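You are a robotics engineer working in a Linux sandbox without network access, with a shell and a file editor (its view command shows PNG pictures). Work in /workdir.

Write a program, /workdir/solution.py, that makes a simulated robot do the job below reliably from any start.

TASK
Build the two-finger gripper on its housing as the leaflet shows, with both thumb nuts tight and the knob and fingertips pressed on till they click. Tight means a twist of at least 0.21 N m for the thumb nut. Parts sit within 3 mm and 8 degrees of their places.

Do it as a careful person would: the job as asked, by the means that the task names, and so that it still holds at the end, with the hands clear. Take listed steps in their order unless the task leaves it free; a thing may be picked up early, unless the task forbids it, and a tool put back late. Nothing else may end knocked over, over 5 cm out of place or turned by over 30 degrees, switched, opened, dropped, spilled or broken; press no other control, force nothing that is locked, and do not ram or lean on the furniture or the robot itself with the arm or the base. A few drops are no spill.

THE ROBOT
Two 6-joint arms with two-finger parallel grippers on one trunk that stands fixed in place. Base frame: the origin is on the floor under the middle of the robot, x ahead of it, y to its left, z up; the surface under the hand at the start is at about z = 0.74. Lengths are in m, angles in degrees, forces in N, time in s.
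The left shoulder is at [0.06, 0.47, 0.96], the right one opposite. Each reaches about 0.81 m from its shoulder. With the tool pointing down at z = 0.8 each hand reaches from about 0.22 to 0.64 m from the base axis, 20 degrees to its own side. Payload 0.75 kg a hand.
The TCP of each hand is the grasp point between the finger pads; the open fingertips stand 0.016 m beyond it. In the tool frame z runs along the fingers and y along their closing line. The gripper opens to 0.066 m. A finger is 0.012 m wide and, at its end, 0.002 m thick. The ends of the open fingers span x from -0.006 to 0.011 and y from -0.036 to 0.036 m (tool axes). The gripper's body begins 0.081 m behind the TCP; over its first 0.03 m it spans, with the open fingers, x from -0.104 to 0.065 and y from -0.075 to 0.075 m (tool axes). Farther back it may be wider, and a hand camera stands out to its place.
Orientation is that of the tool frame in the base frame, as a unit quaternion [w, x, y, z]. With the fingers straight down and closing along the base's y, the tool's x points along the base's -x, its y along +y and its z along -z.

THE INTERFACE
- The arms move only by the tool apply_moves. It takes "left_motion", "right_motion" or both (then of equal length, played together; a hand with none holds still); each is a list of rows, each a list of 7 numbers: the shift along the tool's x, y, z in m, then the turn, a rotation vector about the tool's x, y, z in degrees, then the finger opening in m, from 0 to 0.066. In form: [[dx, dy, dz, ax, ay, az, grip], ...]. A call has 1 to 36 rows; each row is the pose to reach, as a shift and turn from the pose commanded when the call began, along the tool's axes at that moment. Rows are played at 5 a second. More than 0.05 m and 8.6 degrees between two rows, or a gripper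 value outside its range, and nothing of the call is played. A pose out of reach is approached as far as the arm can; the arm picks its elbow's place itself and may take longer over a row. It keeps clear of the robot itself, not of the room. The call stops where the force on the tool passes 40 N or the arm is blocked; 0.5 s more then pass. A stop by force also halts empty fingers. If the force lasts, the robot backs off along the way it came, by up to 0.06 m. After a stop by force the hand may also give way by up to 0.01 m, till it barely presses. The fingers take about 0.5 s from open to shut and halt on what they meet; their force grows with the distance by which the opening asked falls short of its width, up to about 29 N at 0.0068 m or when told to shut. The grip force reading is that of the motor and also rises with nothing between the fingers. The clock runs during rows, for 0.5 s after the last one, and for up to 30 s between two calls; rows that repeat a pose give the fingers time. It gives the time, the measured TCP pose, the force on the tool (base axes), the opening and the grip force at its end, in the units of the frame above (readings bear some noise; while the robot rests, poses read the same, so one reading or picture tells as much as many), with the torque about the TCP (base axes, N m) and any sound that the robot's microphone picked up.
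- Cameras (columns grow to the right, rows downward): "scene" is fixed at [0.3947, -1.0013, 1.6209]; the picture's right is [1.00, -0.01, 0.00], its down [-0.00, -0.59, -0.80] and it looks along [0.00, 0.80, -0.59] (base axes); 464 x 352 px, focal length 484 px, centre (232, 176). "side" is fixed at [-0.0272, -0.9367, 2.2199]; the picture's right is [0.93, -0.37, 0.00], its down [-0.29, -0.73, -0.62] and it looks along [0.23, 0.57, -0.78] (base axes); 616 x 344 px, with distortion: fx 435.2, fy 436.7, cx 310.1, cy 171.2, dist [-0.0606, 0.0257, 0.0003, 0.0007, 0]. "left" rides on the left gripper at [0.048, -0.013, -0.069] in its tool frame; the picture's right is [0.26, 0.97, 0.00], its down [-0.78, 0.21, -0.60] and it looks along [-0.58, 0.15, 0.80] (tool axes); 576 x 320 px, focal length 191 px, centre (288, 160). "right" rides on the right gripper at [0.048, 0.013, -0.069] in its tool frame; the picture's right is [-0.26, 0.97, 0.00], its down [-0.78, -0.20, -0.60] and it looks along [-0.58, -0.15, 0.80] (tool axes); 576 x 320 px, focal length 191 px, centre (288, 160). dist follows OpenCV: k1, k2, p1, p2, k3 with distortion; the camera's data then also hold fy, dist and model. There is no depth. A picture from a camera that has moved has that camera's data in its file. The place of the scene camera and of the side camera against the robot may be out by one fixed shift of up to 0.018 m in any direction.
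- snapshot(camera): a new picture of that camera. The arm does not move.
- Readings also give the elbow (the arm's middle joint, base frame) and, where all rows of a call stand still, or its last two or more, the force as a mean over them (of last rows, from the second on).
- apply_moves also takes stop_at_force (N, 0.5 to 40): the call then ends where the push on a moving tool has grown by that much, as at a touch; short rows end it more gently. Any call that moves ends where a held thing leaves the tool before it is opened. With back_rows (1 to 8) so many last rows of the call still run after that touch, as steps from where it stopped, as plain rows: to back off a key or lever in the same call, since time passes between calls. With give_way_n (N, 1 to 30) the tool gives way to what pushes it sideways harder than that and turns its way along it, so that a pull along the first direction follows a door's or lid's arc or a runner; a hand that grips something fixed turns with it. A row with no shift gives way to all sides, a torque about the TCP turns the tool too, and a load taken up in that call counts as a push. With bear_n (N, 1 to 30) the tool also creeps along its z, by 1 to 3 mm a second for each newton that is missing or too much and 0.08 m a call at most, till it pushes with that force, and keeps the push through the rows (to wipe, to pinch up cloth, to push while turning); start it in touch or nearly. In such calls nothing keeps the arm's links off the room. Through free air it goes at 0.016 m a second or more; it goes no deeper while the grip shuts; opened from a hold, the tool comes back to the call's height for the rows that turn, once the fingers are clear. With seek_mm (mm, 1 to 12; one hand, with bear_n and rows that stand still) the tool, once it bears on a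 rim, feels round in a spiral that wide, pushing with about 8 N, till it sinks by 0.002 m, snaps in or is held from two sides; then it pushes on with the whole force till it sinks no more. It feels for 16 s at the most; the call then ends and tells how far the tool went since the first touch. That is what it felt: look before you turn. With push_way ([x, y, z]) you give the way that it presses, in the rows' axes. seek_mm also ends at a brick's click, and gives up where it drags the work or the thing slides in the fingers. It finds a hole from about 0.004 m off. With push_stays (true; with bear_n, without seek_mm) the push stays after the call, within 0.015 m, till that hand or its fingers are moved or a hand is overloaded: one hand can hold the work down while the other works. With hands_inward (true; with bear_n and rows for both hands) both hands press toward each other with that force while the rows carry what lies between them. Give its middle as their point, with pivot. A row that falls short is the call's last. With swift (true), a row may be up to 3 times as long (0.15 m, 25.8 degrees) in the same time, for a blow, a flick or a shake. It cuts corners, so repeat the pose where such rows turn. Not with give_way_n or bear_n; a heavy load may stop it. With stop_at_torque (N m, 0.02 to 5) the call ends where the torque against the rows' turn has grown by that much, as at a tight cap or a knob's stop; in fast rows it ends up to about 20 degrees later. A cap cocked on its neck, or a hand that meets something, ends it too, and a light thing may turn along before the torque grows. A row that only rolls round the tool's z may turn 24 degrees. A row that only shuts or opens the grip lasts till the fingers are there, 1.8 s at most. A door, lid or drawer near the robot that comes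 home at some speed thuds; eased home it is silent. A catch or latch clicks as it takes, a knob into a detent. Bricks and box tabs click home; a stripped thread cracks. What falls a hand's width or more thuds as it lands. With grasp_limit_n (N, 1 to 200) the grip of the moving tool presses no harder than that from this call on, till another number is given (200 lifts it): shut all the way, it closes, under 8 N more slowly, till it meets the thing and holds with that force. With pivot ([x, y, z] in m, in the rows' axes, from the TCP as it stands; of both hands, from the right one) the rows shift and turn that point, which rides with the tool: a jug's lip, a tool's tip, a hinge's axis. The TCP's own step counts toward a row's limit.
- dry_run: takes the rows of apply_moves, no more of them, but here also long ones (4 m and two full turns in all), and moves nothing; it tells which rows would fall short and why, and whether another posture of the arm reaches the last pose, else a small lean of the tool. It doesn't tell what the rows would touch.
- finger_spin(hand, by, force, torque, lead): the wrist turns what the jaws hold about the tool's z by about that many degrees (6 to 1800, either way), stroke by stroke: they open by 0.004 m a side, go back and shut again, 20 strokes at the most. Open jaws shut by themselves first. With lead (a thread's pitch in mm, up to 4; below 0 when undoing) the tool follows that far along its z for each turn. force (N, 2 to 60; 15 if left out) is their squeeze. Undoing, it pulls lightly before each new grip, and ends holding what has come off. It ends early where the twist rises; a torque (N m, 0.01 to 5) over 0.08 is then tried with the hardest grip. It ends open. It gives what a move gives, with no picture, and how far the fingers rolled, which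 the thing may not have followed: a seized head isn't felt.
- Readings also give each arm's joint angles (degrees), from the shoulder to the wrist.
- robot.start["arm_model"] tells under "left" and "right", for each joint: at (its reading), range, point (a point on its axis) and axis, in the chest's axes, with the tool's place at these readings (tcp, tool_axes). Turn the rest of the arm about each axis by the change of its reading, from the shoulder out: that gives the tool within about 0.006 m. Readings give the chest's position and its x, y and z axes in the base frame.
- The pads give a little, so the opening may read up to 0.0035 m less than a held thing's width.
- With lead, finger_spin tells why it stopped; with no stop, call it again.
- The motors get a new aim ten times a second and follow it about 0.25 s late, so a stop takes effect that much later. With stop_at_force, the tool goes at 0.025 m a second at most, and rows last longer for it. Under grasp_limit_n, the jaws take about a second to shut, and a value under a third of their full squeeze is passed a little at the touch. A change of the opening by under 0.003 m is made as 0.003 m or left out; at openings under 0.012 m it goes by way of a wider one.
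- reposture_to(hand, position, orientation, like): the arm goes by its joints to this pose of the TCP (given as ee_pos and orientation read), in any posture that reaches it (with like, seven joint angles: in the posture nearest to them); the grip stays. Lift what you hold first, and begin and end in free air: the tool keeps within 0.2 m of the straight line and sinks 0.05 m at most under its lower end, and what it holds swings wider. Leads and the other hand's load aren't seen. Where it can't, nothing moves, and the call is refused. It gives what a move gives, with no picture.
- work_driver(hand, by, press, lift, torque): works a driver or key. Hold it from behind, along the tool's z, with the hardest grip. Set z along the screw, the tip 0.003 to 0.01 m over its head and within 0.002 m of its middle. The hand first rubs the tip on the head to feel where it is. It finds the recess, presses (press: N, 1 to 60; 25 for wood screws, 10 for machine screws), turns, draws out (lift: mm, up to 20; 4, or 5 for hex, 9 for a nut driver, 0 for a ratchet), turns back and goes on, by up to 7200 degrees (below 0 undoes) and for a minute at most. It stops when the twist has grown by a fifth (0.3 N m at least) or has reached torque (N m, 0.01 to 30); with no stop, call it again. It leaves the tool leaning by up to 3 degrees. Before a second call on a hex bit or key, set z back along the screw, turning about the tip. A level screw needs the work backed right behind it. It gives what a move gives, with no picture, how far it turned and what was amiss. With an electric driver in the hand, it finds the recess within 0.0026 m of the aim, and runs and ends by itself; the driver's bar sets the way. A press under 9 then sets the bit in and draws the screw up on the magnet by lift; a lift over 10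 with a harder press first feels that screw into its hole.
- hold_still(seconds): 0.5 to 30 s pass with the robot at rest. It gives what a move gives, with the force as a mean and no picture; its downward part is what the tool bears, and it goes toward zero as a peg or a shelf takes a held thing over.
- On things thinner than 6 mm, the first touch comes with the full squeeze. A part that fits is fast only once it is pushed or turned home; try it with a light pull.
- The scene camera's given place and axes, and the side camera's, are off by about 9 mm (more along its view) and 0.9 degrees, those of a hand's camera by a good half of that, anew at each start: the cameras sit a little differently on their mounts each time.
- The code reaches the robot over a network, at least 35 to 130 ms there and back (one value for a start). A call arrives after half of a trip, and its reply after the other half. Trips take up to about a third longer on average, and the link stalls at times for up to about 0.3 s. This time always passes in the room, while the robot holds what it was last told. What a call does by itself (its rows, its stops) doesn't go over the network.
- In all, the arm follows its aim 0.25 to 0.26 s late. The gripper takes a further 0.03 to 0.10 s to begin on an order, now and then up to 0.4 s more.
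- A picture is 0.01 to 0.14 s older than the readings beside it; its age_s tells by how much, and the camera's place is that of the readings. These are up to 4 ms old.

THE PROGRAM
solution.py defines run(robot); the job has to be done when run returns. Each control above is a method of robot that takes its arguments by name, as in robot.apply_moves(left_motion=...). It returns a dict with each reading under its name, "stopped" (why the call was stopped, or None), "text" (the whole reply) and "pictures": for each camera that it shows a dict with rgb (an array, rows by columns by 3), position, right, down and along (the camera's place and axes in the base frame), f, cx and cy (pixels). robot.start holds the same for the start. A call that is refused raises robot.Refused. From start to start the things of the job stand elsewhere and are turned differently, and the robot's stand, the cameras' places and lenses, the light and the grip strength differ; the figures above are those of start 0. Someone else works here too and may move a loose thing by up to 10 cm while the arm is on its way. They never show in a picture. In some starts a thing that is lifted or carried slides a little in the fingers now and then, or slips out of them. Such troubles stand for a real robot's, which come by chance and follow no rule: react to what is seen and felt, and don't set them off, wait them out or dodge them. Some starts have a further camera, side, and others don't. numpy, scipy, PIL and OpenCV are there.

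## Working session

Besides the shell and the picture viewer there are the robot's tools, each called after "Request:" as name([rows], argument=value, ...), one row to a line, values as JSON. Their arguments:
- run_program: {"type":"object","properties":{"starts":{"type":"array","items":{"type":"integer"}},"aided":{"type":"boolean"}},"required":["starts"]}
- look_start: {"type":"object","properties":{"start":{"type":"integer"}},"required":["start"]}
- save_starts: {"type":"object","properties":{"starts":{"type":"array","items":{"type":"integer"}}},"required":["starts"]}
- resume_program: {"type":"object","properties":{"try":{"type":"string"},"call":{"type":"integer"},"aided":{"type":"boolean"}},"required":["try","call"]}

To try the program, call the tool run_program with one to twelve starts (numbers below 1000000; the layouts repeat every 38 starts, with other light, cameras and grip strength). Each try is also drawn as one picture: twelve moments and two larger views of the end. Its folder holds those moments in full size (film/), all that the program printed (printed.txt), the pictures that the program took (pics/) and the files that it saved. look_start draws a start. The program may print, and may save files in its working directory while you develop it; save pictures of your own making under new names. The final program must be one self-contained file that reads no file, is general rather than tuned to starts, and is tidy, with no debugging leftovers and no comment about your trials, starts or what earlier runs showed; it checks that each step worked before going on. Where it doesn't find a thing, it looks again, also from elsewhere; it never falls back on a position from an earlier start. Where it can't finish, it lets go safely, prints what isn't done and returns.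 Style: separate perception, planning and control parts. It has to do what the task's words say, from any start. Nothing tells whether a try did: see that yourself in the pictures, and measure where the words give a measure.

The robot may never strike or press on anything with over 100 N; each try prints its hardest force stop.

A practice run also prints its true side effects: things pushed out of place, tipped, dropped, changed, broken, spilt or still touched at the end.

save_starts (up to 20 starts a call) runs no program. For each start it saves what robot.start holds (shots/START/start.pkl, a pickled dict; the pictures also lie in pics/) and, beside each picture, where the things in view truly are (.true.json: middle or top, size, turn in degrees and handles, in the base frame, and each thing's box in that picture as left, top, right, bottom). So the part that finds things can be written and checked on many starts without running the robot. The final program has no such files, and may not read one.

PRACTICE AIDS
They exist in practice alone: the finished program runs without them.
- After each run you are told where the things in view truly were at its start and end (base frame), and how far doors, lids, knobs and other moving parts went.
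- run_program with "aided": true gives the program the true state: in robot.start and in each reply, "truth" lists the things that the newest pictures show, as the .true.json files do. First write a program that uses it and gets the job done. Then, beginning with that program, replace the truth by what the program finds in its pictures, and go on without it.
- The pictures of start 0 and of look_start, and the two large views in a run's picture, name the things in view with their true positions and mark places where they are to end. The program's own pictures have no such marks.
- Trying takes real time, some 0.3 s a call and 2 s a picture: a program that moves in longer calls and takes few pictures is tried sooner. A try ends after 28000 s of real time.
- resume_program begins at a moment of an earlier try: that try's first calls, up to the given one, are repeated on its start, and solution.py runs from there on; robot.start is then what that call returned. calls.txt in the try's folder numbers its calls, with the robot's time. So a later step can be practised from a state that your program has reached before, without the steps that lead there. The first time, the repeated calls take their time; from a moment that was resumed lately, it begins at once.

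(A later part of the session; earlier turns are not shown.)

```bash
cd /workdir; python3 - <<'E'
import pickle, json, numpy as np, glob
names={}
for s in range(28):
    d=pickle.load(open(f'shots/{s}/start.pkl','rb'))
    t=json.load(open(f'shots/{s}/pics/000_scene.true.json'))
    th=[v for k,v in t.items() if isinstance(v,list)][0]
    h=[x for x in th if x['name']=='gripper housing']
    print(s,len(th),list(d['pictures'].keys()),h[0]['centre'] if h else None,h[0]['yaw'] if h else None, d['left_ee_pos'],d['right_ee_pos'],d['chest position'], d['pictures']['right']['f'], d['pictures']['right']['rgb'].shape,d['pictures']['scene']['rgb'].shape)
    for x in th: names.setdefault(x['name'],[]).append(x)
for n,l in names.items():
    c=np.array([x['centre'] for x in l])
    print(n,len(l),l[0]['size'],c.min(0),c.max(0), set(tuple(x['size']) for x in l), set(k for x in l for k in x))
print(t.keys())
E
```

```text
0 16 ['scene', 'right', 'left', 'side'] [0.418, 0.128, 0.792] -162.0 [0.4133, 0.3331, 1.0585] [0.2849, -0.0529, 1.0477] [0.0001, -0.0001, 0.96] 191.3 (320, 576, 3) (352, 464, 3)
1 16 ['scene', 'right', 'left', 'side'] [0.449, -0.042, 0.792] -93.0 [0.3477, 0.0683, 1.0348] [0.3124, -0.1667, 1.06] [0.0001, 0.0002, 0.9601] 191.3 (320, 576, 3) (352, 464, 3)
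2 16 ['scene', 'right', 'left', 'side'] [0.462, -0.05, 0.792] -89.0 [0.4014, 0.1164, 0.9661] [0.3028, -0.1837, 1.0839] [-0.0001, -0.0001, 0.9599] 191.3 (320, 576, 3) (352, 464, 3)
3 16 ['scene', 'right', 'left', 'side'] [0.465, 0.021, 0.792] -91.0 [0.3269, 0.1366, 0.9914] [0.3238, -0.1427, 1.024] [0.0001, 0.0001, 0.9599] 191.3 (320, 576, 3) (352, 464, 3)
4 16 ['scene', 'right', 'left', 'side'] [0.38, -0.055, 0.792] 86.0 [0.3094, 0.1731, 1.0741] [0.3314, -0.1243, 1.0563] [0.0002, 0.0, 0.96] 191.3 (320, 576, 3) (352, 464, 3)
5 16 ['scene', 'right', 'left', 'side'] [0.468, 0.001, 0.792] 105.0 [0.2631, 0.1228, 1.0966] [0.2745, -0.0936, 1.0544] [-0.0001, 0.0001, 0.96] 191.3 (320, 576, 3) (352, 464, 3)
6 16 ['scene', 'right', 'left', 'side'] [0.454, 0.13, 0.792] -85.0 [0.3671, 0.2005, 1.0169] [0.2794, -0.078, 1.0523] [-0.0001, 0.0, 0.9601] 191.3 (320, 576, 3) (352, 464, 3)
7 16 ['scene', 'right', 'left', 'side'] [0.499, -0.081, 0.792] -88.0 [0.3878, 0.1571, 0.9676] [0.2714, -0.1035, 1.0682] [-0.0, -0.0001, 0.9601] 191.3 (320, 576, 3) (352, 464, 3)
8 16 ['scene', 'right', 'left', 'side'] [0.477, 0.063, 0.792] 6.0 [0.347, 0.0729, 1.0386] [0.3911, -0.3088, 1.0825] [-0.0002, -0.0001, 0.96] 191.3 (320, 576, 3) (352, 464, 3)
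9 16 ['scene', 'right', 'left', 'side'] [0.454, 0.053, 0.792] -91.0 [0.3255, 0.1411, 1.0579] [0.3316, -0.1241, 1.0165] [-0.0, 0.0, 0.9599] 191.3 (320, 576, 3) (352, 464, 3)
10 16 ['scene', 'right', 'left', 'side'] [0.483, 0.074, 0.792] 145.0 [0.367, 0.2821, 1.0355] [0.3523, -0.0307, 0.9662] [0.0, -0.0001, 0.96] 191.3 (320, 576, 3) (352, 464, 3)
11 16 ['scene', 'right', 'left', 'side'] [0.522, 0.027, 0.792] -117.0 [0.3713, 0.1923, 1.0174] [0.2682, -0.1102, 1.0768] [0.0, -0.0, 0.96] 191.3 (320, 576, 3) (352, 464, 3)
12 16 ['scene', 'right', 'left', 'side'] [0.458, -0.099, 0.792] 64.0 [0.2769, 0.0875, 1.0791] [0.3256, -0.1381, 1.0097] [-0.0001, -0.0001, 0.96] 191.3 (320, 576, 3) (352, 464, 3)
13 16 ['scene', 'right', 'left', 'side'] [0.413, 0.125, 0.792] -88.0 [0.3351, 0.2508, 1.0865] [0.277, -0.0857, 1.0859] [-0.0, 0.0002, 0.96] 191.3 (320, 576, 3) (352, 464, 3)
14 16 ['scene', 'right', 'left', 'side'] [0.47, -0.034, 0.792] -90.0 [0.2658, 0.1168, 1.0727] [0.2678, -0.1118, 1.0827] [0.0001, 0.0001, 0.9599] 191.3 (320, 576, 3) (352, 464, 3)
15 16 ['scene', 'right', 'left', 'side'] [0.396, 0.038, 0.792] -90.0 [0.3155, 0.1617, 1.0403] [0.3302, -0.1282, 1.0267] [-0.0001, -0.0002, 0.96] 191.3 (320, 576, 3) (352, 464, 3)
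16 16 ['scene', 'right', 'left', 'side'] [0.456, 0.032, 0.792] 1.0 [0.3294, 0.1305, 1.0532] [0.2788, -0.0797, 1.0566] [0.0002, -0.0, 0.9601] 191.3 (320, 576, 3) (352, 464, 3)
17 16 ['scene', 'right', 'left', 'side'] [0.45, 0.15, 0.792] -90.0 [0.3844, 0.4041, 1.007] [0.3536, 0.0088, 0.9654] [-0.0002, 0.0, 0.96] 191.3 (320, 576, 3) (352, 464, 3)
18 16 ['scene', 'right', 'left', 'side'] [0.404, 0.033, 0.792] -90.0 [0.3364, 0.1099, 1.0346] [0.2638, -0.1204, 1.0799] [-0.0001, -0.0001, 0.9601] 191.3 (320, 576, 3) (352, 464, 3)
19 16 ['scene', 'right', 'left', 'side'] [0.463, 0.096, 0.792] -88.0 [0.3531, 0.224, 1.0735] [0.3346, -0.1166, 1.0259] [0.0002, -0.0001, 0.96] 191.3 (320, 576, 3) (352, 464, 3)
20 16 ['scene', 'right', 'left', 'side'] [0.4, 0.05, 0.792] -90.0 [0.3688, 0.1975, 1.0349] [0.3453, -0.0772, 0.9673] [0.0002, 0.0002, 0.9598] 191.3 (320, 576, 3) (352, 464, 3)
21 16 ['scene', 'right', 'left', 'side'] [0.531, 0.081, 0.792] 122.0 [0.3694, 0.1964, 1.0397] [0.2779, -0.0816, 1.0676] [-0.0001, -0.0, 0.96] 191.3 (320, 576, 3) (352, 464, 3)
22 16 ['scene', 'right', 'left', 'side'] [0.443, 0.109, 0.792] -95.0 [0.3823, 0.2379, 1.002] [0.2786, -0.0813, 1.0575] [-0.0001, -0.0001, 0.9601] 191.3 (320, 576, 3) (352, 464, 3)
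23 16 ['scene', 'right', 'left', 'side'] [0.413, 0.051, 0.792] 82.0 [0.3953, 0.1358, 0.9676] [0.3335, -0.1177, 0.9975] [0.0, 0.0, 0.9599] 191.3 (320, 576, 3) (352, 464, 3)
24 16 ['scene', 'right', 'left', 'side'] [0.454, -0.043, 0.792] -87.0 [0.3476, 0.0689, 1.0314] [0.3417, -0.2412, 1.0203] [-0.0, -0.0, 0.9601] 191.3 (320, 576, 3) (352, 464, 3)
25 16 ['scene', 'right', 'left', 'side'] [0.374, 0.121, 0.792] -80.0 [0.3267, 0.3582, 1.0241] [0.2877, -0.0367, 1.0599] [0.0001, -0.0, 0.9601] 191.3 (320, 576, 3) (352, 464, 3)
26 16 ['scene', 'right', 'left', 'side'] [0.494, -0.067, 0.792] -88.0 [0.2713, 0.1028, 1.0701] [0.3323, -0.1222, 0.9961] [-0.0001, -0.0, 0.9601] 191.3 (320, 576, 3) (352, 464, 3)
27 16 ['scene', 'right', 'left', 'side'] [0.426, -0.07, 0.792] 81.0 [0.2847, 0.0564, 1.0476] [0.4239, -0.2811, 1.0046] [0.0, 0.0003, 0.9601] 191.3 (320, 576, 3) (352, 464, 3)
gripper housing 28 [0.19, 0.1, 0.104] [ 0.374 -0.099  0.792] [0.531 0.15  0.792] {(0.19, 0.1, 0.104)} {'box', 'yaw', 'tilt', 'centre', 'name', 'foot_top_z', 'size'}
motor 28 [0.032, 0.032, 0.063] [ 0.216 -0.164  0.772] [0.613 0.505 0.772] {(0.032, 0.032, 0.063)} {'box', 'yaw', 'tilt', 'centre', 'name', 'foot_top_z', 'size'}
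driver board 28 [0.012, 0.04, 0.033] [ 0.232 -0.024  0.756] [0.561 0.519 0.756] {(0.012, 0.04, 0.033)} {'box', 'yaw', 'tilt', 'centre', 'name', 'foot_top_z', 'size'}
capacitor 28 [0.016, 0.016, 0.032] [ 0.199 -0.091  0.756] [0.692 0.56  0.756] {(0.016, 0.016, 0.032)} {'box', 'yaw', 'tilt', 'centre', 'name', 'foot_top_z', 'size'}
rack guide 28 [0.15, 0.056, 0.03] [0.309 0.157 0.755] [0.598 0.462 0.755] {(0.15, 0.056, 0.03)} {'box', 'yaw', 'tilt', 'centre', 'name', 'foot_top_z', 'size'}
gripper cover 28 [0.15, 0.056, 0.009] [0.326 0.13  0.744] [0.663 0.446 0.744] {(0.15, 0.056, 0.009)} {'box', 'yaw', 'tilt', 'centre', 'name', 'foot_top_z', 'size'}
pinion 28 [0.031, 0.032, 0.04] [ 0.225 -0.427  0.76 ] [0.656 0.205 0.76 ] {(0.031, 0.032, 0.04)} {'box', 'yaw', 'tilt', 'centre', 'name', 'foot_top_z', 'size'}
guide bush 28 [0.022, 0.022, 0.017] [ 0.207 -0.438  0.748] [0.624 0.064 0.748] {(0.022, 0.022, 0.017)} {'box', 'yaw', 'tilt', 'centre', 'name', 'foot_top_z', 'size'}
toothed rack 56 [0.07, 0.031, 0.04] [ 0.204 -0.481  0.76 ] [0.629 0.137 0.76 ] {(0.07, 0.031, 0.04)} {'box', 'yaw', 'tilt', 'centre', 'name', 'foot_top_z', 'size'}
thick washer 56 [0.023, 0.023, 0.004] [ 0.206 -0.16   0.766] [0.405 0.148 0.766] {(0.023, 0.023, 0.004)} {'box', 'yaw', 'tilt', 'centre', 'name', 'foot_top_z', 'size'}
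gripper finger 56 [0.028, 0.024, 0.065] [ 0.196 -0.438  0.772] [0.638 0.177 0.772] {(0.028, 0.024, 0.065)} {'box', 'yaw', 'tilt', 'centre', 'name', 'foot_top_z', 'size'}
dowel pin 52 [0.01, 0.01, 0.026] [ 0.24  -0.281  0.753] [0.615 0.41  0.753] {(0.01, 0.01, 0.026)} {'box', 'yaw', 'tilt', 'centre', 'name', 'foot_top_z', 'size'}
pinion knob 4 [0.022, 0.022, 0.013] [ 0.35  -0.242  0.746] [ 0.568 -0.073  0.746] {(0.022, 0.022, 0.013)} {'box', 'yaw', 'tilt', 'centre', 'name', 'foot_top_z', 'size'}
dict_keys(['time_s', 'things'])
```

```bash
cd /workdir; cat > solution.py <<'E'
import numpy as np, os, time, sys
from scipy.spatial.transform import Rotation as Rot

def q2R(q): return Rot.from_quat([q[1],q[2],q[3],q[0]]).as_matrix()
class Arm:
    def __init__(s, robot, side):
        s.r=robot; s.side=side
        s.p=np.array(robot.start[side+'_ee_pos']); s.R=q2R(robot.start[side+'_orientation']); s.g=0.066
    def goto(s,p,R,g=None,**kw):
        if g is not None: s.g=g
        dp=s.R.T@(np.array(p)-s.p); dr=Rot.from_matrix(s.R.T@R).as_rotvec(degrees=True)
        n=int(max(1,np.ceil(np.linalg.norm(dp)/0.03),np.ceil(np.linalg.norm(dr)/8)))
        rows=[list(dp*(i+1)/n)+list(dr*(i+1)/n)+[s.g] for i in range(n)]
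        t=time.time()
        o=s.r.apply_moves(**{s.side+'_motion':rows},**kw)
        s.p=np.array(p); s.R=R
        print('goto',np.round(p,4),'dt',time.time()-t,list(o['pictures'].keys()),o['stopped']); print(o['text'])
        return o
def camR(along,down):
    a=np.array(along,float);a/=np.linalg.norm(a); d=np.array(down,float); d-=a*(a@d); d/=np.linalg.norm(d)
    return np.array([np.cross(d,a),d,a]).T
def run(robot):
    print(os.getcwd(), os.listdir('.'), [m for m in dir(robot) if not m.startswith('_')])
    print(robot.start.keys()); print(robot.start.get('truth'))
    A=Arm(robot,'right')
    D=np.diag([-1.,1,-1])
    def tilt(a): return Rot.from_euler('y',-a,degrees=True).as_matrix()@D
    o=A.goto([0.45,-0.0,1.08],tilt(0)); o=robot.snapshot(camera='right'); print(o.keys(), o['text'])
    for y in (0.10,0.0,-0.08):
        for x,z in ((0.62,1.0),(0.56,0.92)):
            o=A.goto([x,y,z],tilt(0)); o=robot.snapshot(camera='right')
    print(o.get('truth'))
E
```

```text
(no output)
```

Request:
run_program(starts=[0], aided=true)

```text
start 0: the program ran to its end; ended at 10 s after 14 calls; force stops 0; side effects: none; picture: runs/004_start0/film.png
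truly, at the start (base frame, m): gripper housing middle [0.418, 0.128, 0.792], turned -162.0 degrees; motor middle [0.27, 0.315, 0.772], turned 71.0 degrees; driver board middle [0.555, 0.332, 0.756], turned -167.0 degrees; capacitor middle [0.235, 0.185, 0.756], turned 51.0 degrees; rack guide middle [0.314, 0.436, 0.755], turned -145.0 degrees; gripper cover middle [0.472, 0.342, 0.744], turned -115.0 degrees; pinion middle [0.43, -0.168, 0.76], turned -56.0 degrees; guide bush middle [0.463, -0.274, 0.748], turned 49.0 degrees; toothed rack middle [0.606, -0.286, 0.76], turned -117.0 degrees; thick washer middle [0.268, -0.019, 0.766], turned -94.0 degrees; gripper finger middle [0.205, 0.042, 0.772], turned -136.0 degrees; dowel pin middle [0.317, 0.257, 0.753], turned -46.0 degrees; toothed rack middle [0.292, -0.247, 0.76], turned 130.0 degrees; thick washer middle [0.265, -0.065, 0.766], turned -94.0 degrees; gripper finger middle [0.492, 0.002, 0.772], turned 168.0 degrees; pinion knob middle [0.402, -0.073, 0.746], turned 102.0 degrees
truly, at the end (base frame, m): gripper housing middle [0.418, 0.128, 0.792], turned -162.0 degrees; motor middle [0.27, 0.315, 0.772], turned 71.0 degrees; driver board middle [0.555, 0.332, 0.756], turned -167.0 degrees; capacitor middle [0.235, 0.185, 0.756], turned 51.0 degrees; rack guide middle [0.314, 0.436, 0.755], turned -145.0 degrees; gripper cover middle [0.472, 0.342, 0.744], turned -115.0 degrees; pinion middle [0.43, -0.168, 0.76], turned -56.0 degrees; guide bush middle [0.463, -0.274, 0.748], turned 49.0 degrees; toothed rack middle [0.606, -0.286, 0.76], turned -117.0 degrees; thick washer middle [0.268, -0.019, 0.766], turned -94.0 degrees; gripper finger middle [0.205, 0.042, 0.772], turned -136.0 degrees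; toothed rack middle [0.292, -0.247, 0.76], turned 130.0 degrees; thick washer middle [0.265, -0.065, 0.766], turned -94.0 degrees; gripper finger middle [0.492, 0.002, 0.772], turned 168.0 degrees; pinion knob middle [0.402, -0.073, 0.746], turned 102.0 degrees; thumb nut middle [0.206, -0.02, 0.752], turned -132.0 degrees
 75.3, 47.5]
right_elbow: [0.104, -0.422, 1.2589]
right joints allow a turn about the tool's z of: [120.0, -220.0]
chest position: [0.0001, -0.0001, 0.96]
chest axes: [[1.0, 0.0, 0.0], [0.0, 1.0, 0.0], [0.0, 0.0, 1.0]]
[{'name': 'gripper housing', 'centre': [0.418, 0.128, 0.792], 'size': [0.19, 0.1, 0.104], 'yaw': -162.0, 'tilt': 0, 'foot_top_z': [0.74, 0.844]}, {'name': 'motor', 'centre': [0.27, 0.315, 0.772], 'size': [0.032, 0.032, 0.063], 'yaw': 71.0, 'tilt': 0, 'foot_top_z': [0.74, 0.803]}, {'name': 'driver board', 'centre': [0.555, 0.332, 0.756], 'size': [0.012, 0.04, 0.033], 'yaw': -167.0, 'tilt': 0, 'foot_top_z': [0.74, 0.773]}, {'name': 'capacitor', 'centre': [0.235, 0.185, 0.756], 'size': [0.016, 0.016, 0.032], 'yaw': 51.0, 'tilt': 0, 'foot_top_z': [0.74, 0.772]}, {'name': 'rack guide', 'centre': [0.314, 0.436, 0.755], 'size': [0.15, 0.056, 0.03], 'yaw': -145.0, 'tilt': 0, 'foot_top_z': [0.74, 0.77]}, {'name': 'gripper cover', 'centre': [0.472, 0.342, 0.744], 'size': [0.15, 0.056, 0.009], 'yaw': -115.0, 'tilt': 0, 'foot_top_z': [0.74, 0.749]}, {'name': 'pinion', 'centre': [0.43, -0.168, 0.76], 'size': [0.031, 0.032, 0.04], 'yaw': -56.0, 'tilt': 0, 'foot_top_z': [0.74, 0.78]}, {'name': 'guide bush', 'centre': [0.463, -0.274, 0.748], 'size': [0.022, 0.022, 0.017], 'yaw': 49.0, 'tilt': 0, 'foot_top_z': [0.74, 0.757]}, {'name': 'toothed rack', 'centre': [0.606, -0.286, 0.76], 'size': [0.07, 0.031, 0.04], 'yaw': -117.0, 'tilt': 0, 'foot_top_z': [0.74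, 0.78]}, {'name': 'thick washer', 'centre': [0.268, -0.019, 0.766], 'size': [0.023, 0.023, 0.004], 'yaw': -94.0, 'tilt': 0, 'foot_top_z': [0.764, 0.768]}, {'name': 'gripper finger', 'centre': [0.205, 0.042, 0.772], 'size': [0.028, 0.024, 0.065], 'yaw': -136.0, 'tilt': 0, 'foot_top_z': [0.74, 0.805]}, {'name': 'toothed rack', 'centre': [0.292, -0.247, 0.76], 'size': [0.07, 0.031, 0.04], 'yaw': 130.0, 'tilt': 0, 'foot_top_z': [0.74, 0.78]}, {'name': 'thick washer', 'centre': [0.265, -0.065, 0.766], 'size': [0.023, 0.023, 0.004], 'yaw': -94.0, 'tilt': 0, 'foot_top_z': [0.764, 0.768]}, {'name': 'gripper finger', 'centre': [0.492, 0.002, 0.772], 'size': [0.028, 0.024, 0.065], 'yaw': 168.0, 'tilt': 0, 'foot_top_z': [0.74, 0.805]}, {'name': 'pinion knob', 'centre': [0.402, -0.073, 0.746], 'size': [0.022, 0.022, 0.013], 'yaw': 102.0, 'tilt': 0, 'foot_top_z': [0.74, 0.753]}, {'name': 'thumb nut', 'centre': [0.206, -0.02, 0.752], 'size': [0.028, 0.028, 0.024], 'yaw': -132.0, 'tilt': 0, 'foot_top_z': [0.74, 0.764]}]
```

```bash
cd /workdir; ls -R runs/004_start0; cat runs/004_start0/calls.txt; head -c 6000 runs/004_start0/printed.txt
```

```text
runs/004_start0:
calls.txt
film
film.png
pics
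printed.txt
solution.py

runs/004_start0/film:
00_0s.png
01_0s.png
02_0s.png
03_5s.png
04_5s.png
05_5s.png
06_5s.png
07_5s.png
08_5s.png
09_10s.png
10_10s.png
11_10s.png

runs/004_start0/pics:
000_left.json
000_left.png
000_right.json
000_right.png
000_scene.json
000_scene.png
000_side.json
000_side.png
002_right.json
002_right.png
004_right.json
004_right.png
006_right.json
006_right.png
009_right.json
009_right.png
011_right.json
011_right.png
013_right.json
013_right.png
015_right.json
015_right.png
1 1.2 s apply_moves
2 1.3 s snapshot
3 2.0 s apply_moves
4 2.1 s snapshot
5 3.5 s apply_moves
6 3.5 s snapshot
7 5.1 s apply_moves
8 5.1 s snapshot
9 6.5 s apply_moves
10 6.5 s snapshot
11 8.1 s apply_moves
12 8.1 s snapshot
13 9.5 s apply_moves
14 9.5 s snapshot
/workdir/runs/004_start0 ['.link', 'solution.py', 'printed.txt', 'pics'] ['Refused', 'start']
dict_keys(['stopped', 'text', 'time', 'left_ee_pos', 'left_orientation', 'left_contact_force', 'left_moment', 'left_opening', 'left_grip_force', 'left_joint angles', 'left_elbow', 'right_ee_pos', 'right_orientation', 'right_contact_force', 'right_moment', 'right_opening', 'right_grip_force', 'right_joint angles', 'right_elbow', 'chest position', 'chest axes', 'truth', 'pictures', 'arm_model'])
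[{'name': 'gripper housing', 'centre': [0.418, 0.128, 0.792], 'size': [0.19, 0.1, 0.104], 'yaw': -162.0, 'tilt': 0, 'foot_top_z': [0.74, 0.844]}, {'name': 'motor', 'centre': [0.27, 0.315, 0.772], 'size': [0.032, 0.032, 0.063], 'yaw': 71.0, 'tilt': 0, 'foot_top_z': [0.74, 0.803]}, {'name': 'driver board', 'centre': [0.555, 0.332, 0.756], 'size': [0.012, 0.04, 0.033], 'yaw': -167.0, 'tilt': 0, 'foot_top_z': [0.74, 0.773]}, {'name': 'capacitor', 'centre': [0.235, 0.185, 0.756], 'size': [0.016, 0.016, 0.032], 'yaw': 51.0, 'tilt': 0, 'foot_top_z': [0.74, 0.772]}, {'name': 'rack guide', 'centre': [0.314, 0.436, 0.755], 'size': [0.15, 0.056, 0.03], 'yaw': -145.0, 'tilt': 0, 'foot_top_z': [0.74, 0.77]}, {'name': 'gripper cover', 'centre': [0.472, 0.342, 0.744], 'size': [0.15, 0.056, 0.009], 'yaw': -115.0, 'tilt': 0, 'foot_top_z': [0.74, 0.749]}, {'name': 'pinion', 'centre': [0.43, -0.168, 0.76], 'size': [0.031, 0.032, 0.04], 'yaw': -56.0, 'tilt': 0, 'foot_top_z': [0.74, 0.78]}, {'name': 'guide bush', 'centre': [0.463, -0.274, 0.748], 'size': [0.022, 0.022, 0.017], 'yaw': 49.0, 'tilt': 0, 'foot_top_z': [0.74, 0.757]}, {'name': 'toothed rack', 'centre': [0.606, -0.286, 0.76], 'size': [0.07, 0.031, 0.04], 'yaw': -117.0, 'tilt': 0, 'foot_top_z': [0.74, 0.78]}, {'name': 'thick washer', 'centre': [0.268, -0.019, 0.766], 'size': [0.023, 0.023, 0.004], 'yaw': -94.0, 'tilt': 0, 'foot_top_z': [0.764, 0.768]}, {'name': 'gripper finger', 'centre': [0.205, 0.042, 0.772], 'size': [0.028, 0.024, 0.065], 'yaw': -136.0, 'tilt': 0, 'foot_top_z': [0.74, 0.805]}, {'name': 'dowel pin', 'centre': [0.317, 0.257, 0.753], 'size': [0.01, 0.01, 0.026], 'yaw': -46.0, 'tilt': 0, 'foot_top_z': [0.74, 0.766]}, {'name': 'toothed rack', 'centre': [0.292, -0.247, 0.76], 'size': [0.07, 0.031, 0.04], 'yaw': 130.0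, 'tilt': 0, 'foot_top_z': [0.74, 0.78]}, {'name': 'thick washer', 'centre': [0.265, -0.065, 0.766], 'size': [0.023, 0.023, 0.004], 'yaw': -94.0, 'tilt': 0, 'foot_top_z': [0.764, 0.768]}, {'name': 'gripper finger', 'centre': [0.492, 0.002, 0.772], 'size': [0.028, 0.024, 0.065], 'yaw': 168.0, 'tilt': 0, 'foot_top_z': [0.74, 0.805]}, {'name': 'pinion knob', 'centre': [0.402, -0.073, 0.746], 'size': [0.022, 0.022, 0.013], 'yaw': 102.0, 'tilt': 0, 'foot_top_z': [0.74, 0.753]}]
goto [ 0.45 -0.    1.08] dt 1.4132792949676514 [] None
time: 1.2
left_ee_pos: [0.4133, 0.3332, 1.0585]
left_orientation: [-0.006, 0.001, 1.0, 0.002]
left_contact_force: [-0.6, 0.6, -0.8]
left_moment: [0.03, -0.03, 0.02]
left_opening: 0.0661
left_grip_force: 0.0
left_joint angles: [21.1, 4.2, 0.0, 85.1, 0.1, 91.4, 21.0]
left_elbow: [0.1359, 0.4411, 1.2549]
right_ee_pos: [0.3479, -0.0331, 1.0645]
right_orientation: [0.0, -0.001, 1.0, -0.001]
right_contact_force: [-3.1, -4.1, -1.6]
right_moment: [0.09, -0.1, -0.04]
right_opening: 0.0661
right_grip_force: 0.1
right_joint angles: [56.6, 46.7, 0.0, 15.1, -0.1, 118.3, 56.5]
right_elbow: [0.2031, -0.254, 1.1221]
right hand out of reach, approached as far as the arm can: row 3 (row 3: the arm is stretched; short by 0.019 m and 0.0 degrees)
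right joints allow a turn about the tool's z of: [110.0, -230.0]
chest position: [0.0001, -0.0001, 0.96]
chest axes: [[1.0, 0.0, 0.0], [0.0, 1.0, 0.0], [0.0, 0.0, 1.0]]
dict_keys(['stopped', 'text', 'taken', 'truth', 'pictures']) taken
goto [0.62 0.1  1.  ] dt 0.5836637020111084 [] None
time: 2.0
left_ee_pos: [0.4133, 0.3332, 1.0585]
left_orientation: [-0.006, 0.001, 1.0, 0.002]
left_contact_force: [-0.1, 0.0, -1.0]
left_moment: [-0.01, -0.05, 0.04]
left_opening: 0.0661
left_grip_force: 0.1
left_joint angles: [21.1, 4.2, 0.0, 85.1, 0.1, 91.4, 21.0]
left_elbow: [0.1359, 0.4411, 1.2549]
right_ee_pos: [0.3494, -0.0329, 1.0625]
right_orientation: [0.0, 0.0, 1.0, -0.001]
right_contact_force: [-2.6, -2.8, -0.3]
right_moment: [0.08, -0.12, -0.02]
right_opening: 0.0661
right_grip_force: 0.1
right_joint angles: [56.5, 47.6, 0.0, 13.8, 0.0, 118.8, 56.5]
right_elbow: [0.2042, -0.2518, 1.1182]
right hand out of reach, approached as far as the arm can: row 1 (row 1: the arm is stretched; short by 0.025 m and 0.0 degrees)
right joints allow a turn about the tool's z of: [110.0, -230.0]
chest position: [0.0001, -0.0001, 0.96]
chest axes: [[1.0, 0.0, 0.0], [0.0, 1.0, 0.0], [0.0, 0.0, 1.0]]
goto [0.56 0.1  0.92] dt 1.0395500659942627 [] None
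time: 3.5
left_ee_pos: [0.4133, 0.3332, 1.0585]
left_orientation: [-0.006, 0.001, 1.0, 0.002]
left_contact_force: [-0.3, 0.2, -0.6]
left_moment: [0.0, -0.04, 0.0]
left_opening: 0.0661
left_grip_force: 0.0
left_joint angles: [21.1, 4.2, 0.0, 85.1, 0.1, 91.4, 21.0]
left_elbow: [0.1359, 0.4411, 1.2549]
right_ee_pos: [0.2937, -0.0325, 0.9658]
right_orientation: [-0.007, -0.001, 1.0, -0.015]
right_contact_force: [5.1, 10.9, 2.0]
right_moment: [-0.1, 0.07, -0.02]
right_opening: 0.0661
right_grip_force: 0.0
right_joint angles: [61.9, 30.5, 0.0, 63.8, 0.0, 87.6, 61.8]
right_elbow: [0.1559, -0.2902, 1.1882]
right joints allow a turn about the tool's z of: [110.0, -230.0]
chest position: [0.0001, -0.0001, 0.96]
chest axes: [[1.0, 0.0, 0.0], [0.0, 1.0, 0.0], [0.0, 0.0, 1.0]]
goto [0.62 0.   1.  ] dt 0.949908971786499 [] None
time: 5.1
left_ee_pos: [0.4133, 0.3332, 1.0586]
left_orientation: [-0.006, 0.001, 1.0, 0.002]
left_contact_force: [-0.4, -0.3, 0.0]
left_moment: [0.02, -0.06, 0.05]
left_opening: 0.0661
left_grip_force: 0.1
left_joint angles: [21.1, 4.2, 0.0, 85.1, 0.1, 91.4, 21.0]
left_elbow: [0.1359, 0.4411, 1.2549]
right_ee_pos: [0.3504, -0.1306, 1.0458]
right_orientation: [-0.01
```

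View /workdir/runs/004_start0/film.png

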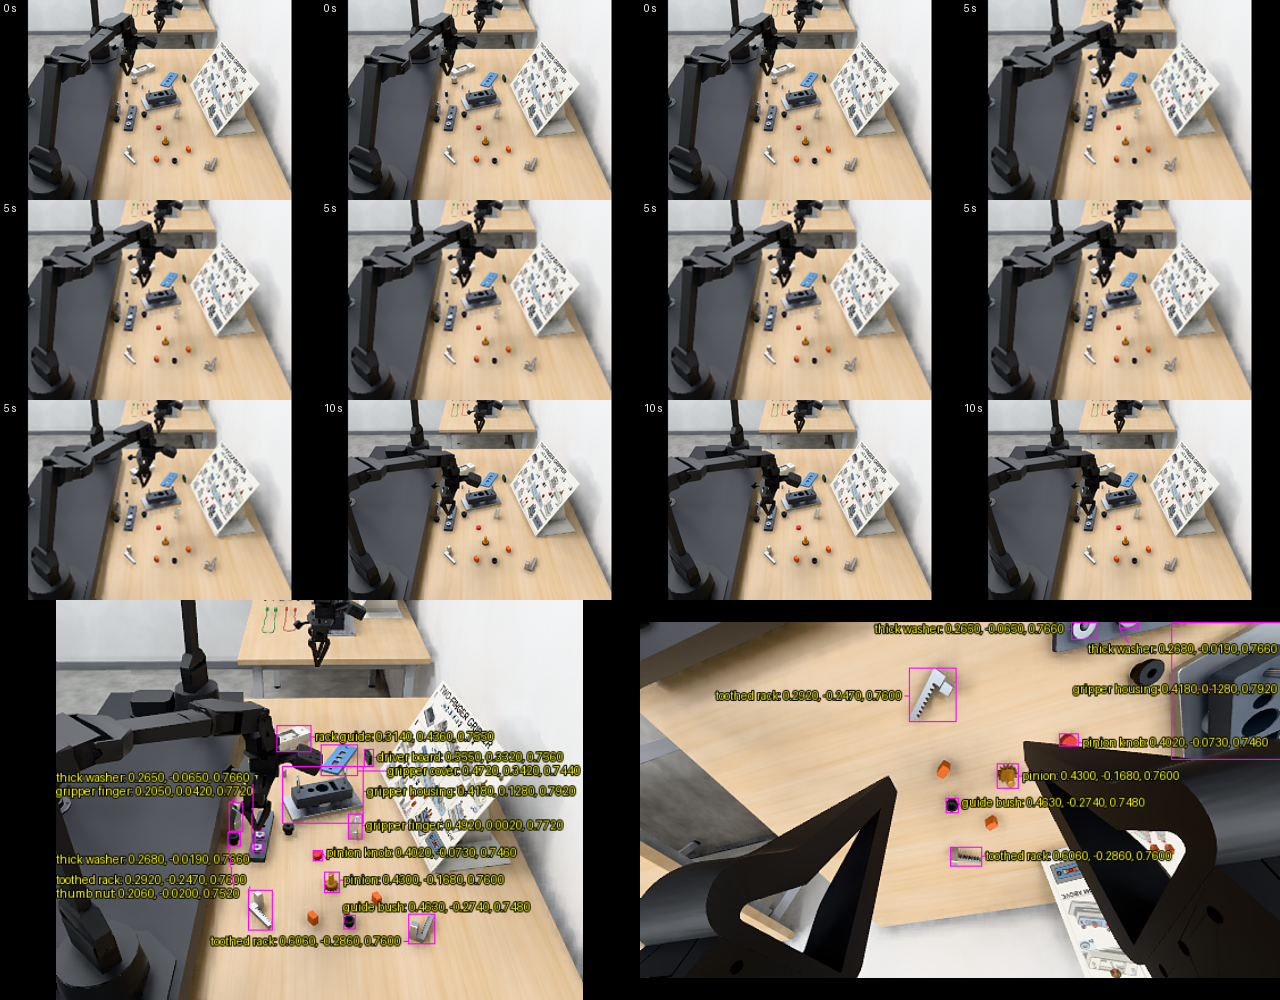

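```bash
cd /workdir; python3 - <<'E'
import pickle, json, numpy as np, glob
for s in range(28):
    d=pickle.load(open(f'shots/{s}/start.pkl','rb'))
    t=json.load(open(f'shots/{s}/pics/000_scene.true.json'))['things']
    h=[x for x in t if x['name']=='gripper housing'][0]
    m=d['arm_model']
    sl=np.array(m['left']['point'][1]); sr=np.array(m['right']['point'][1])
    c=np.array(h['centre'][:2])
    P=np.array(m['left']['point'])
    far=max(min(np.linalg.norm(np.array(x['centre'][:2])-sl[:2]),np.linalg.norm(np.array(x['centre'][:2])-sr[:2])) for x in t)
    print(s,sl,sr,h['centre'][:2],h['yaw'],'dL %.3f dR %.3f far %.3f'%(np.linalg.norm(c-sl[:2]),np.linalg.norm(c-sr[:2]),far), np.linalg.norm(P[3]-P[1]).round(4),np.linalg.norm(P[5]-P[3]).round(4),np.linalg.norm(P[5]-m['left']['tcp']).round(4))
E
```

```text
0 [0.06 0.47 0.  ] [ 0.06 -0.47  0.  ] [0.418, 0.128] -162.0 dL 0.495 dR 0.697 far 0.637 0.3059 0.3001 0.1997
1 [0.06 0.47 0.  ] [ 0.06 -0.47  0.  ] [0.449, -0.042] -93.0 dL 0.643 dR 0.578 far 0.682 0.3059 0.3 0.1997
2 [0.06 0.47 0.  ] [ 0.06 -0.47  0.  ] [0.462, -0.05] -89.0 dL 0.657 dR 0.581 far 0.662 0.3058 0.3 0.1998
3 [0.06 0.47 0.  ] [ 0.06 -0.47  0.  ] [0.465, 0.021] -91.0 dL 0.605 dR 0.636 far 0.644 0.3058 0.3 0.1997
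4 [0.06 0.47 0.  ] [ 0.06 -0.47  0.  ] [0.38, -0.055] 86.0 dL 0.615 dR 0.524 far 0.675 0.3058 0.3 0.1997
5 [0.06 0.47 0.  ] [ 0.06 -0.47  0.  ] [0.468, 0.001] 105.0 dL 0.622 dR 0.623 far 0.622 0.3059 0.3 0.1997
6 [0.06 0.47 0.  ] [ 0.06 -0.47  0.  ] [0.454, 0.13] -85.0 dL 0.520 dR 0.718 far 0.708 0.3059 0.2999 0.1998
7 [0.06 0.47 0.  ] [ 0.06 -0.47  0.  ] [0.499, -0.081] -88.0 dL 0.705 dR 0.587 far 0.701 0.3058 0.3 0.1998
8 [0.06 0.47 0.  ] [ 0.06 -0.47  0.  ] [0.477, 0.063] 6.0 dL 0.583 dR 0.677 far 0.614 0.3058 0.3001 0.1997
9 [0.06 0.47 0.  ] [ 0.06 -0.47  0.  ] [0.454, 0.053] -91.0 dL 0.574 dR 0.655 far 0.585 0.3059 0.3 0.1998
10 [0.06 0.47 0.  ] [ 0.06 -0.47  0.  ] [0.483, 0.074] 145.0 dL 0.579 dR 0.689 far 0.675 0.3058 0.3 0.1997
11 [0.06 0.47 0.  ] [ 0.06 -0.47  0.  ] [0.522, 0.027] -117.0 dL 0.640 dR 0.679 far 0.640 0.3059 0.2999 0.1997
12 [0.06 0.47 0.  ] [ 0.06 -0.47  0.  ] [0.458, -0.099] 64.0 dL 0.694 dR 0.544 far 0.687 0.3059 0.2999 0.1997
13 [0.06 0.47 0.  ] [ 0.06 -0.47  0.  ] [0.413, 0.125] -88.0 dL 0.494 dR 0.692 far 0.621 0.3058 0.2999 0.1998
14 [0.06 0.47 0.  ] [ 0.06 -0.47  0.  ] [0.47, -0.034] -90.0 dL 0.650 dR 0.598 far 0.621 0.3058 0.3001 0.1997
15 [0.06 0.47 0.  ] [ 0.06 -0.47  0.  ] [0.396, 0.038] -90.0 dL 0.547 dR 0.609 far 0.612 0.3058 0.3 0.1997
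16 [0.06 0.47 0.  ] [ 0.06 -0.47  0.  ] [0.456, 0.032] 1.0 dL 0.590 dR 0.639 far 0.673 0.3058 0.3 0.1998
17 [0.06 0.47 0.  ] [ 0.06 -0.47  0.  ] [0.45, 0.15] -90.0 dL 0.504 dR 0.732 far 0.612 0.3059 0.3 0.1998
18 [0.06 0.47 0.  ] [ 0.06 -0.47  0.  ] [0.404, 0.033] -90.0 dL 0.556 dR 0.609 far 0.663 0.3058 0.3 0.1997
19 [0.06 0.47 0.  ] [ 0.06 -0.47  0.  ] [0.463, 0.096] -88.0 dL 0.550 dR 0.695 far 0.691 0.3059 0.3 0.1998
20 [0.06 0.47 0.  ] [ 0.06 -0.47  0.  ] [0.4, 0.05] -90.0 dL 0.540 dR 0.621 far 0.645 0.3059 0.3 0.1997
21 [0.06 0.47 0.  ] [ 0.06 -0.47  0.  ] [0.531, 0.081] 122.0 dL 0.611 dR 0.725 far 0.611 0.3058 0.3 0.1997
22 [0.06 0.47 0.  ] [ 0.06 -0.47  0.  ] [0.443, 0.109] -95.0 dL 0.526 dR 0.694 far 0.641 0.3059 0.3001 0.1997
23 [0.06 0.47 0.  ] [ 0.06 -0.47  0.  ] [0.413, 0.051] 82.0 dL 0.548 dR 0.629 far 0.650 0.3058 0.3001 0.1997
24 [0.06 0.47 0.  ] [ 0.06 -0.47  0.  ] [0.454, -0.043] -87.0 dL 0.647 dR 0.581 far 0.712 0.3058 0.3 0.1997
25 [0.06 0.47 0.  ] [ 0.06 -0.47  0.  ] [0.374, 0.121] -80.0 dL 0.469 dR 0.669 far 0.590 0.3059 0.3 0.1997
26 [0.06 0.47 0.  ] [ 0.06 -0.47  0.  ] [0.494, -0.067] -88.0 dL 0.690 dR 0.592 far 0.698 0.3059 0.3 0.1997
27 [0.06 0.47 0.  ] [ 0.06 -0.47  0.  ] [0.426, -0.07] 81.0 dL 0.652 dR 0.542 far 0.629 0.3058 0.3 0.1997
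```

```bash
cd /workdir; mkdir -p dev; cat > dev/base.py <<'E'
import numpy as np, os, time, sys, pickle
from scipy.spatial.transform import Rotation as Rot
np.set_printoptions(precision=4,suppress=True,linewidth=160)
def q2R(q): return Rot.from_quat([q[1],q[2],q[3],q[0]]).as_matrix()
def rv(v): return Rot.from_rotvec(v,degrees=True).as_matrix()
D=np.diag([-1.,1,-1])
SH={'left':np.array([.06,.47,.96]),'right':np.array([.06,-.47,.96])}
def orient(head,lean=0,roll=0):
    return rv([0,0,head])@rv([0,-lean,0])@D@rv([0,0,roll])
def reach(side,p,R): return np.linalg.norm(np.array(p)-0.1997*R[:,2]-SH[side])
LOG=[]
class Arm:
    def __init__(s, robot, side):
        s.r=robot; s.side=side; s.o=robot.start; s.g=robot.start[side+'_opening']; s.g=min(0.066,s.g)
    @property
    def p(s): return np.array(s.o[s.side+'_ee_pos'])
    @property
    def R(s): return q2R(s.o[s.side+'_orientation'])
    def rows(s,rows,**kw):
        t=time.time()
        s.o=s.r.apply_moves(**{s.side+'_motion':[list(map(float,r)) for r in rows]},**kw)
        s.show(time.time()-t)
        return s.o
    def show(s,dt=0):
        o=s.o; k=s.side
        extra=[l for l in o['text'].split('\n') if not l.startswith(('time','left_','right_','chest')) and 'joints allow' not in l]
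        print('t',o['time'],'dt %.1f'%dt,k,s.p,'rv',Rot.from_matrix(s.R@D.T).as_rotvec(degrees=True).round(1),'F',o[k+'_contact_force'],'M',o[k+'_moment'],'g',o[k+'_opening'],o[k+'_grip_force'],'q',o[k+'_joint angles'],o['stopped'],extra)
    def goto(s,p,R=None,g=None,step=0.03,**kw):
        if g is not None: s.g=g
        if R is None: R=s.R
        dp=s.R.T@(np.array(p)-s.p); dr=Rot.from_matrix(s.R.T@R).as_rotvec(degrees=True)
        n=int(max(1,np.ceil(np.linalg.norm(dp)/step),np.ceil(np.linalg.norm(dr)/8)))
        rows=[list(dp*(i+1)/n)+list(dr*(i+1)/n)+[s.g] for i in range(n)]
        print('goto',np.array(p),'reach %.3f'%reach(s.side,p,R))
        return s.rows(rows,**kw)
    def snap(s,tag='',cam=None):
        o=s.r.snapshot(camera=cam or s.side)
        pic=o['pictures'][cam or s.side]
        LOG.append(dict(tag=tag,side=s.side,cam=cam or s.side,pic=pic,p=s.p,R=s.R,q=s.o[s.side+'_joint angles'],g=s.o[s.side+'_opening'],truth=o.get('truth')))
        return pic
def save(): pickle.dump(LOG,open('log.pkl','wb'))
def ray(pic,u,v):
    d=np.array(pic['along'])+(u-pic['cx'])/pic['f']*np.array(pic['right'])+(v-pic['cy'])/pic['f']*np.array(pic['down'])
    return d
def onz(pic,u,v,z):
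    d=ray(pic,u,v); p=np.array(pic['position']); return p+d*(z-p[2])/d[2]
E
python3 - <<'E'
exec(open('dev/base.py').read())
d=pickle.load(open('shots/0/start.pkl','rb'))
p=d['pictures']['scene']
a=onz(p,332,239,.742); b=onz(p,285.5,149,.742); print(a,b,np.linalg.norm(a-b))
# top corners
from scipy.optimize import least_squares
e=(b-a)/np.linalg.norm(b-a); n=np.array([e[1],-e[0],0])
def proj(p,X):
    r=X-p['position']; return np.array([p['cx']+p['f']*(r@p['right'])/(r@p['along']),p['cy']+p['f']*(r@p['down'])/(r@p['along'])])
f=lambda x: np.r_[proj(p,a+n*x[0]+[0,0,x[1]])-[408,147],proj(p,b+n*x[0]+[0,0,x[1]])-[340,70]]
r=least_squares(f,[.1,.2]);print(r.x,r.fun,n)
for s in range(28):
    d=pickle.load(open(f'shots/{s}/start.pkl','rb'))
    print(s,d['pictures']['scene']['position'],d['pictures']['scene']['f'],d['pictures']['side']['position'],d['pictures']['side']['f'], d['pictures']['left']['f'])
E
```

```text
[ 0.6599 -0.0904  0.742 ] [0.5795 0.3351 0.742 ] 0.43310141306932626
[0.1518 0.2659] [ 0.261  -0.0819 -0.3336  0.1278] [0.9826 0.1857 0.    ]
0 [ 0.3947 -1.0013  1.6209] 483.6 [-0.0272 -0.9367  2.2199] 435.2 191.3
1 [0.7951 0.7545 1.878 ] 456.4 [-0.0558  0.4989  1.624 ] 433.7 191.3
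2 [ 0.7471 -0.3947  1.5985] 366.1 [ 0.067  -0.7019  1.815 ] 435.2 191.3
3 [ 0.775  -0.5019  1.5708] 432.2 [0.0627 0.1665 1.7746] 396.1 191.3
4 [ 0.5208 -0.7473  1.4495] 344.7 [0.1611 0.7509 1.4504] 346.2 191.3
5 [ 0.6851 -1.0168  1.645 ] 480.3 [-0.0731 -0.1845  2.1625] 435.2 191.3
6 [0.7996 0.7291 1.4715] 401.7 [0.1206 0.0384 1.8081] 407.4 191.3
7 [ 0.1049 -0.5954  1.4829] 429.6 [ 0.6935 -0.8879  1.7077] 435.2 191.3
8 [ 0.7372 -0.9158  1.6232] 483.6 [0.1986 0.0007 1.7712] 364.7 191.3
9 [0.5452 0.6534 1.5469] 473.2 [-0.1804 -0.6677  1.7929] 435.2 191.3
10 [0.7936 0.8291 1.8825] 483.6 [0.1628 0.9145 1.8819] 435.2 191.3
11 [ 0.2247 -0.7741  1.3846] 393.6 [0.1812 0.0444 1.7874] 356.6 191.3
12 [ 0.3034 -0.7475  1.4247] 351.2 [0.769  0.5309 1.4707] 394.9 191.3
13 [ 0.6956 -0.5747  1.4278] 364.7 [0.0619 0.0919 1.7535] 396.1 191.3
14 [0.2705 0.5434 1.5075] 465.4 [ 0.7997 -0.7404  1.8748] 435.2 191.3
15 [ 0.1785 -1.0262  1.5582] 483.6 [0.7421 0.7419 1.3826] 410.9 191.3
16 [0.1949 1.0376 1.6433] 483.6 [ 0.3006 -0.6697  1.4399] 366.8 191.3
17 [ 0.8117 -0.2955  1.5079] 396.7 [ 0.0607 -0.5029  1.9092] 435.2 191.3
18 [0.2581 0.7877 1.3602] 411.7 [ 0.2261 -0.6973  1.3596] 365.1 191.3
19 [ 0.3977 -0.6396  1.4917] 391.4 [0.763  0.7198 1.5734] 322.1 191.3
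20 [0.7525 0.5268 1.6199] 422.4 [ 0.0771 -0.8895  1.631 ] 435.2 191.3
21 [ 0.7904 -0.3909  1.5272] 374.3 [0.1804 0.8058 1.4503] 377.7 191.3
22 [0.1096 0.5061 1.6386] 454.6 [ 0.663  -0.4247  1.639 ] 342.5 191.3
23 [ 0.7467 -0.3798  1.5755] 364.8 [ 0.0673 -0.0001  2.1039] 435.2 191.3
24 [ 0.2494 -0.7547  1.4116] 373.6 [0.57   0.9959 1.6038] 435.2 191.3
25 [0.6812 0.7036 1.544 ] 443.7 [0.065  0.2291 1.787 ] 382.0 191.3
26 [ 0.0648 -0.7492  1.3729] 459.7 [0.2192 0.7451 1.3721] 354.7 191.3
27 [0.1596 0.9434 1.5575] 483.6 [ 0.614  -0.8382  1.8926] 422.1 191.3
```

```bash
cd /workdir; cat dev/base.py > solution.py; cat >> solution.py <<'E'
def run(robot):
    A=Arm(robot,'left'); B=Arm(robot,'right')
    B.goto([0.3,-0.3,1.05])
    a=np.array([0.66,-0.09,0.742]); b=np.array([0.58,0.335,0.742]); up=np.array([0.149,0.028,0.266])
    nrm=np.cross(b-a,up); nrm/=np.linalg.norm(nrm)
    A.goto([0.45,0.3,1.02],orient(0,40,0))
    for r in (-80,-165):
        A.goto([0.47,0.3,1.02],orient(0,65,r))
    for v,lean in ((0.75,85),(0.45,78),(0.2,66)):
      for u in ((0.85,0.6,0.35,0.2) if v!=0.45 else (0.2,0.35,0.6,0.85)):
        R=orient(0 if u>0.5 else -12,lean,-165)
        X=a+u*(b-a)+v*up
        p=X-nrm*0.045+np.array([0,0,-0.0])
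        A.goto(p,R); A.snap()
    save()
E
```

```text
(no output)
```

Request:
run_program(starts=[0])

```text
start 0: the program ran to its end; ended at 17 s after 28 calls; force stops 0; side effects: none; picture: runs/005_start0/film.png
truly, at the start (base frame, m): gripper housing middle [0.418, 0.128, 0.792], turned -162.0 degrees; motor middle [0.27, 0.315, 0.772], turned 71.0 degrees; driver board middle [0.555, 0.332, 0.756], turned -167.0 degrees; capacitor middle [0.235, 0.185, 0.756], turned 51.0 degrees; rack guide middle [0.314, 0.436, 0.755], turned -145.0 degrees; gripper cover middle [0.472, 0.342, 0.744], turned -115.0 degrees; pinion middle [0.43, -0.168, 0.76], turned -56.0 degrees; guide bush middle [0.463, -0.274, 0.748], turned 49.0 degrees; toothed rack middle [0.606, -0.286, 0.76], turned -117.0 degrees; thick washer middle [0.268, -0.019, 0.766], turned -94.0 degrees; gripper finger middle [0.205, 0.042, 0.772], turned -136.0 degrees; dowel pin middle [0.317, 0.257, 0.753], turned -46.0 degrees; toothed rack middle [0.292, -0.247, 0.76], turned 130.0 degrees; thick washer middle [0.265, -0.065, 0.766], turned -94.0 degrees; gripper finger middle [0.492, 0.002, 0.772], turned 168.0 degrees; pinion knob middle [0.402, -0.073, 0.746], turned 102.0 degrees
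truly, at the end (base frame, m): gripper housing middle [0.418, 0.128, 0.792], turned -162.0 degrees; motor middle [0.27, 0.315, 0.772], turned 71.0 degrees; driver board middle [0.555, 0.332, 0.756], turned -167.0 degrees; capacitor middle [0.235, 0.185, 0.756], turned 51.0 degrees; rack guide middle [0.314, 0.436, 0.755], turned -145.0 degrees; gripper cover middle [0.472, 0.342, 0.744], turned -115.0 degrees; pinion middle [0.43, -0.168, 0.76], turned -56.0 degrees; guide bush middle [0.463, -0.274, 0.748], turned 49.0 degrees; toothed rack middle [0.606, -0.286, 0.76], turned -117.0 degrees; thick washer middle [0.268, -0.019, 0.766], turned -94.0 degrees; gripper finger middle [0.205, 0.042, 0.772], turned -136.0 degrees; toothed rack middle [0.292, -0.247, 0.76], turned 130.0 degrees; thick washer middle [0.265, -0.065, 0.766], turned -94.0 degrees; gripper finger middle [0.492, 0.002, 0.772], turned 168.0 degrees; pinion knob middle [0.402, -0.073, 0.746], turned 102.0 degrees; thumb nut middle [0.206, -0.02, 0.752], turned -132.0 degrees
t [0.4801 0.287  1.0317] rv [-44.2 -49.2  68.3] F [-4.1, 3.2, -0.9] M [0.04, -0.04, 0.03] g 0.0661 0.1 q [35.0, -5.2, 0.0, 122.5, -80.8, 27.6, 175.6] None ['left hand out of reach, approached as far as the arm can: row 1 (row 1: joint 6 at its end (1 is at the shoulder); short by 0.026 m and 7.0 degrees)']
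goto [0.6406 0.1704 0.884 ] reach 0.489
t 13.3 dt 0.7 left [0.4811 0.2868 1.0319] rv [-44.4 -48.8  68.9] F [-5.9, 2.4, -1.5] M [0.11, -0.05, 0.11] g 0.0661 0.0 q [34.9, -5.1, 0.0, 122.2, -80.0, 27.3, 175.4] None ['left hand out of reach, approached as far as the arm can: row 1 (row 1: joint 6 at its end (1 is at the shoulder); short by 0.022 m and 8.0 degrees)']
goto [0.6206 0.2766 0.884 ] reach 0.415
t 14.1 dt 0.7 left [0.4829 0.2865 1.0311] rv [-44.5 -48.4  69.3] F [-5.0, 3.4, -0.2] M [0.11, -0.04, 0.1] g 0.0661 0.1 q [34.6, -4.8, 0.0, 121.9, -79.5, 27.0, 175.4] None ['left hand out of reach, approached as far as the arm can: row 1 (row 1: joint 6 at its end (1 is at the shoulder); short by 0.017 m and 7.0 degrees)']
goto [0.5834 0.2696 0.8175] reach 0.400
t 14.8 dt 0.7 left [0.4839 0.2859 1.0299] rv [-44.7 -48.1  70. ] F [-4.7, 2.8, -1.7] M [-0.03, -0.01, -0.18] g 0.0661 0.1 q [34.6, -4.4, 0.0, 121.6, -78.9, 27.0, 175.5] None ['left hand out of reach, approached as far as the arm can: row 1 (row 1: joint 6 at its end (1 is at the shoulder); short by 0.02 m and 7.0 degrees)']
goto [0.6034 0.1634 0.8175] reach 0.478
t 15.7 dt 0.6 left [0.4858 0.2853 1.0291] rv [-44.9 -47.6  71.1] F [-5.4, 1.9, -0.7] M [0.12, -0.05, 0.1] g 0.0661 0.1 q [34.5, -4.0, 0.0, 121.2, -78.5, 27.0, 176.1] None ['left hand out of reach, approached as far as the arm can: row 1 (row 1: joint 6 at its end (1 is at the shoulder); short by 0.023 m and 7.0 degrees)']
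goto [0.6234 0.0571 0.8175] reach 0.541
t 16.4 dt 0.7 left [0.4878 0.2816 1.0284] rv [-45.3 -46.4  72. ] F [-4.3, 2.4, -1.0] M [0.1, -0.02, 0.16] g 0.0661 0.1 q [34.5, -3.4, 0.0, 120.2, -76.2, 26.6, 175.1] None ['left hand out of reach, approached as far as the arm can: row 1 (row 1: joint 6 at its end (1 is at the shoulder); short by 0.025 m and 6.0 degrees)']
goto [ 0.6354 -0.0066  0.8175] reach 0.595
t 17.2 dt 0.7 left [0.4911 0.2784 1.0263] rv [-45.5 -46.   72.7] F [-5.2, 3.8, -0.8] M [-0.04, 0.01, -0.15] g 0.0661 0.0 q [34.6, -2.4, 0.0, 119.3, -75.8, 26.7, 175.5] None ['left hand out of reach, approached as far as the arm can: row 1 (row 1: joint 6 at its end (1 is at the shoulder); short by 0.026 m and 5.0 degrees)']
```

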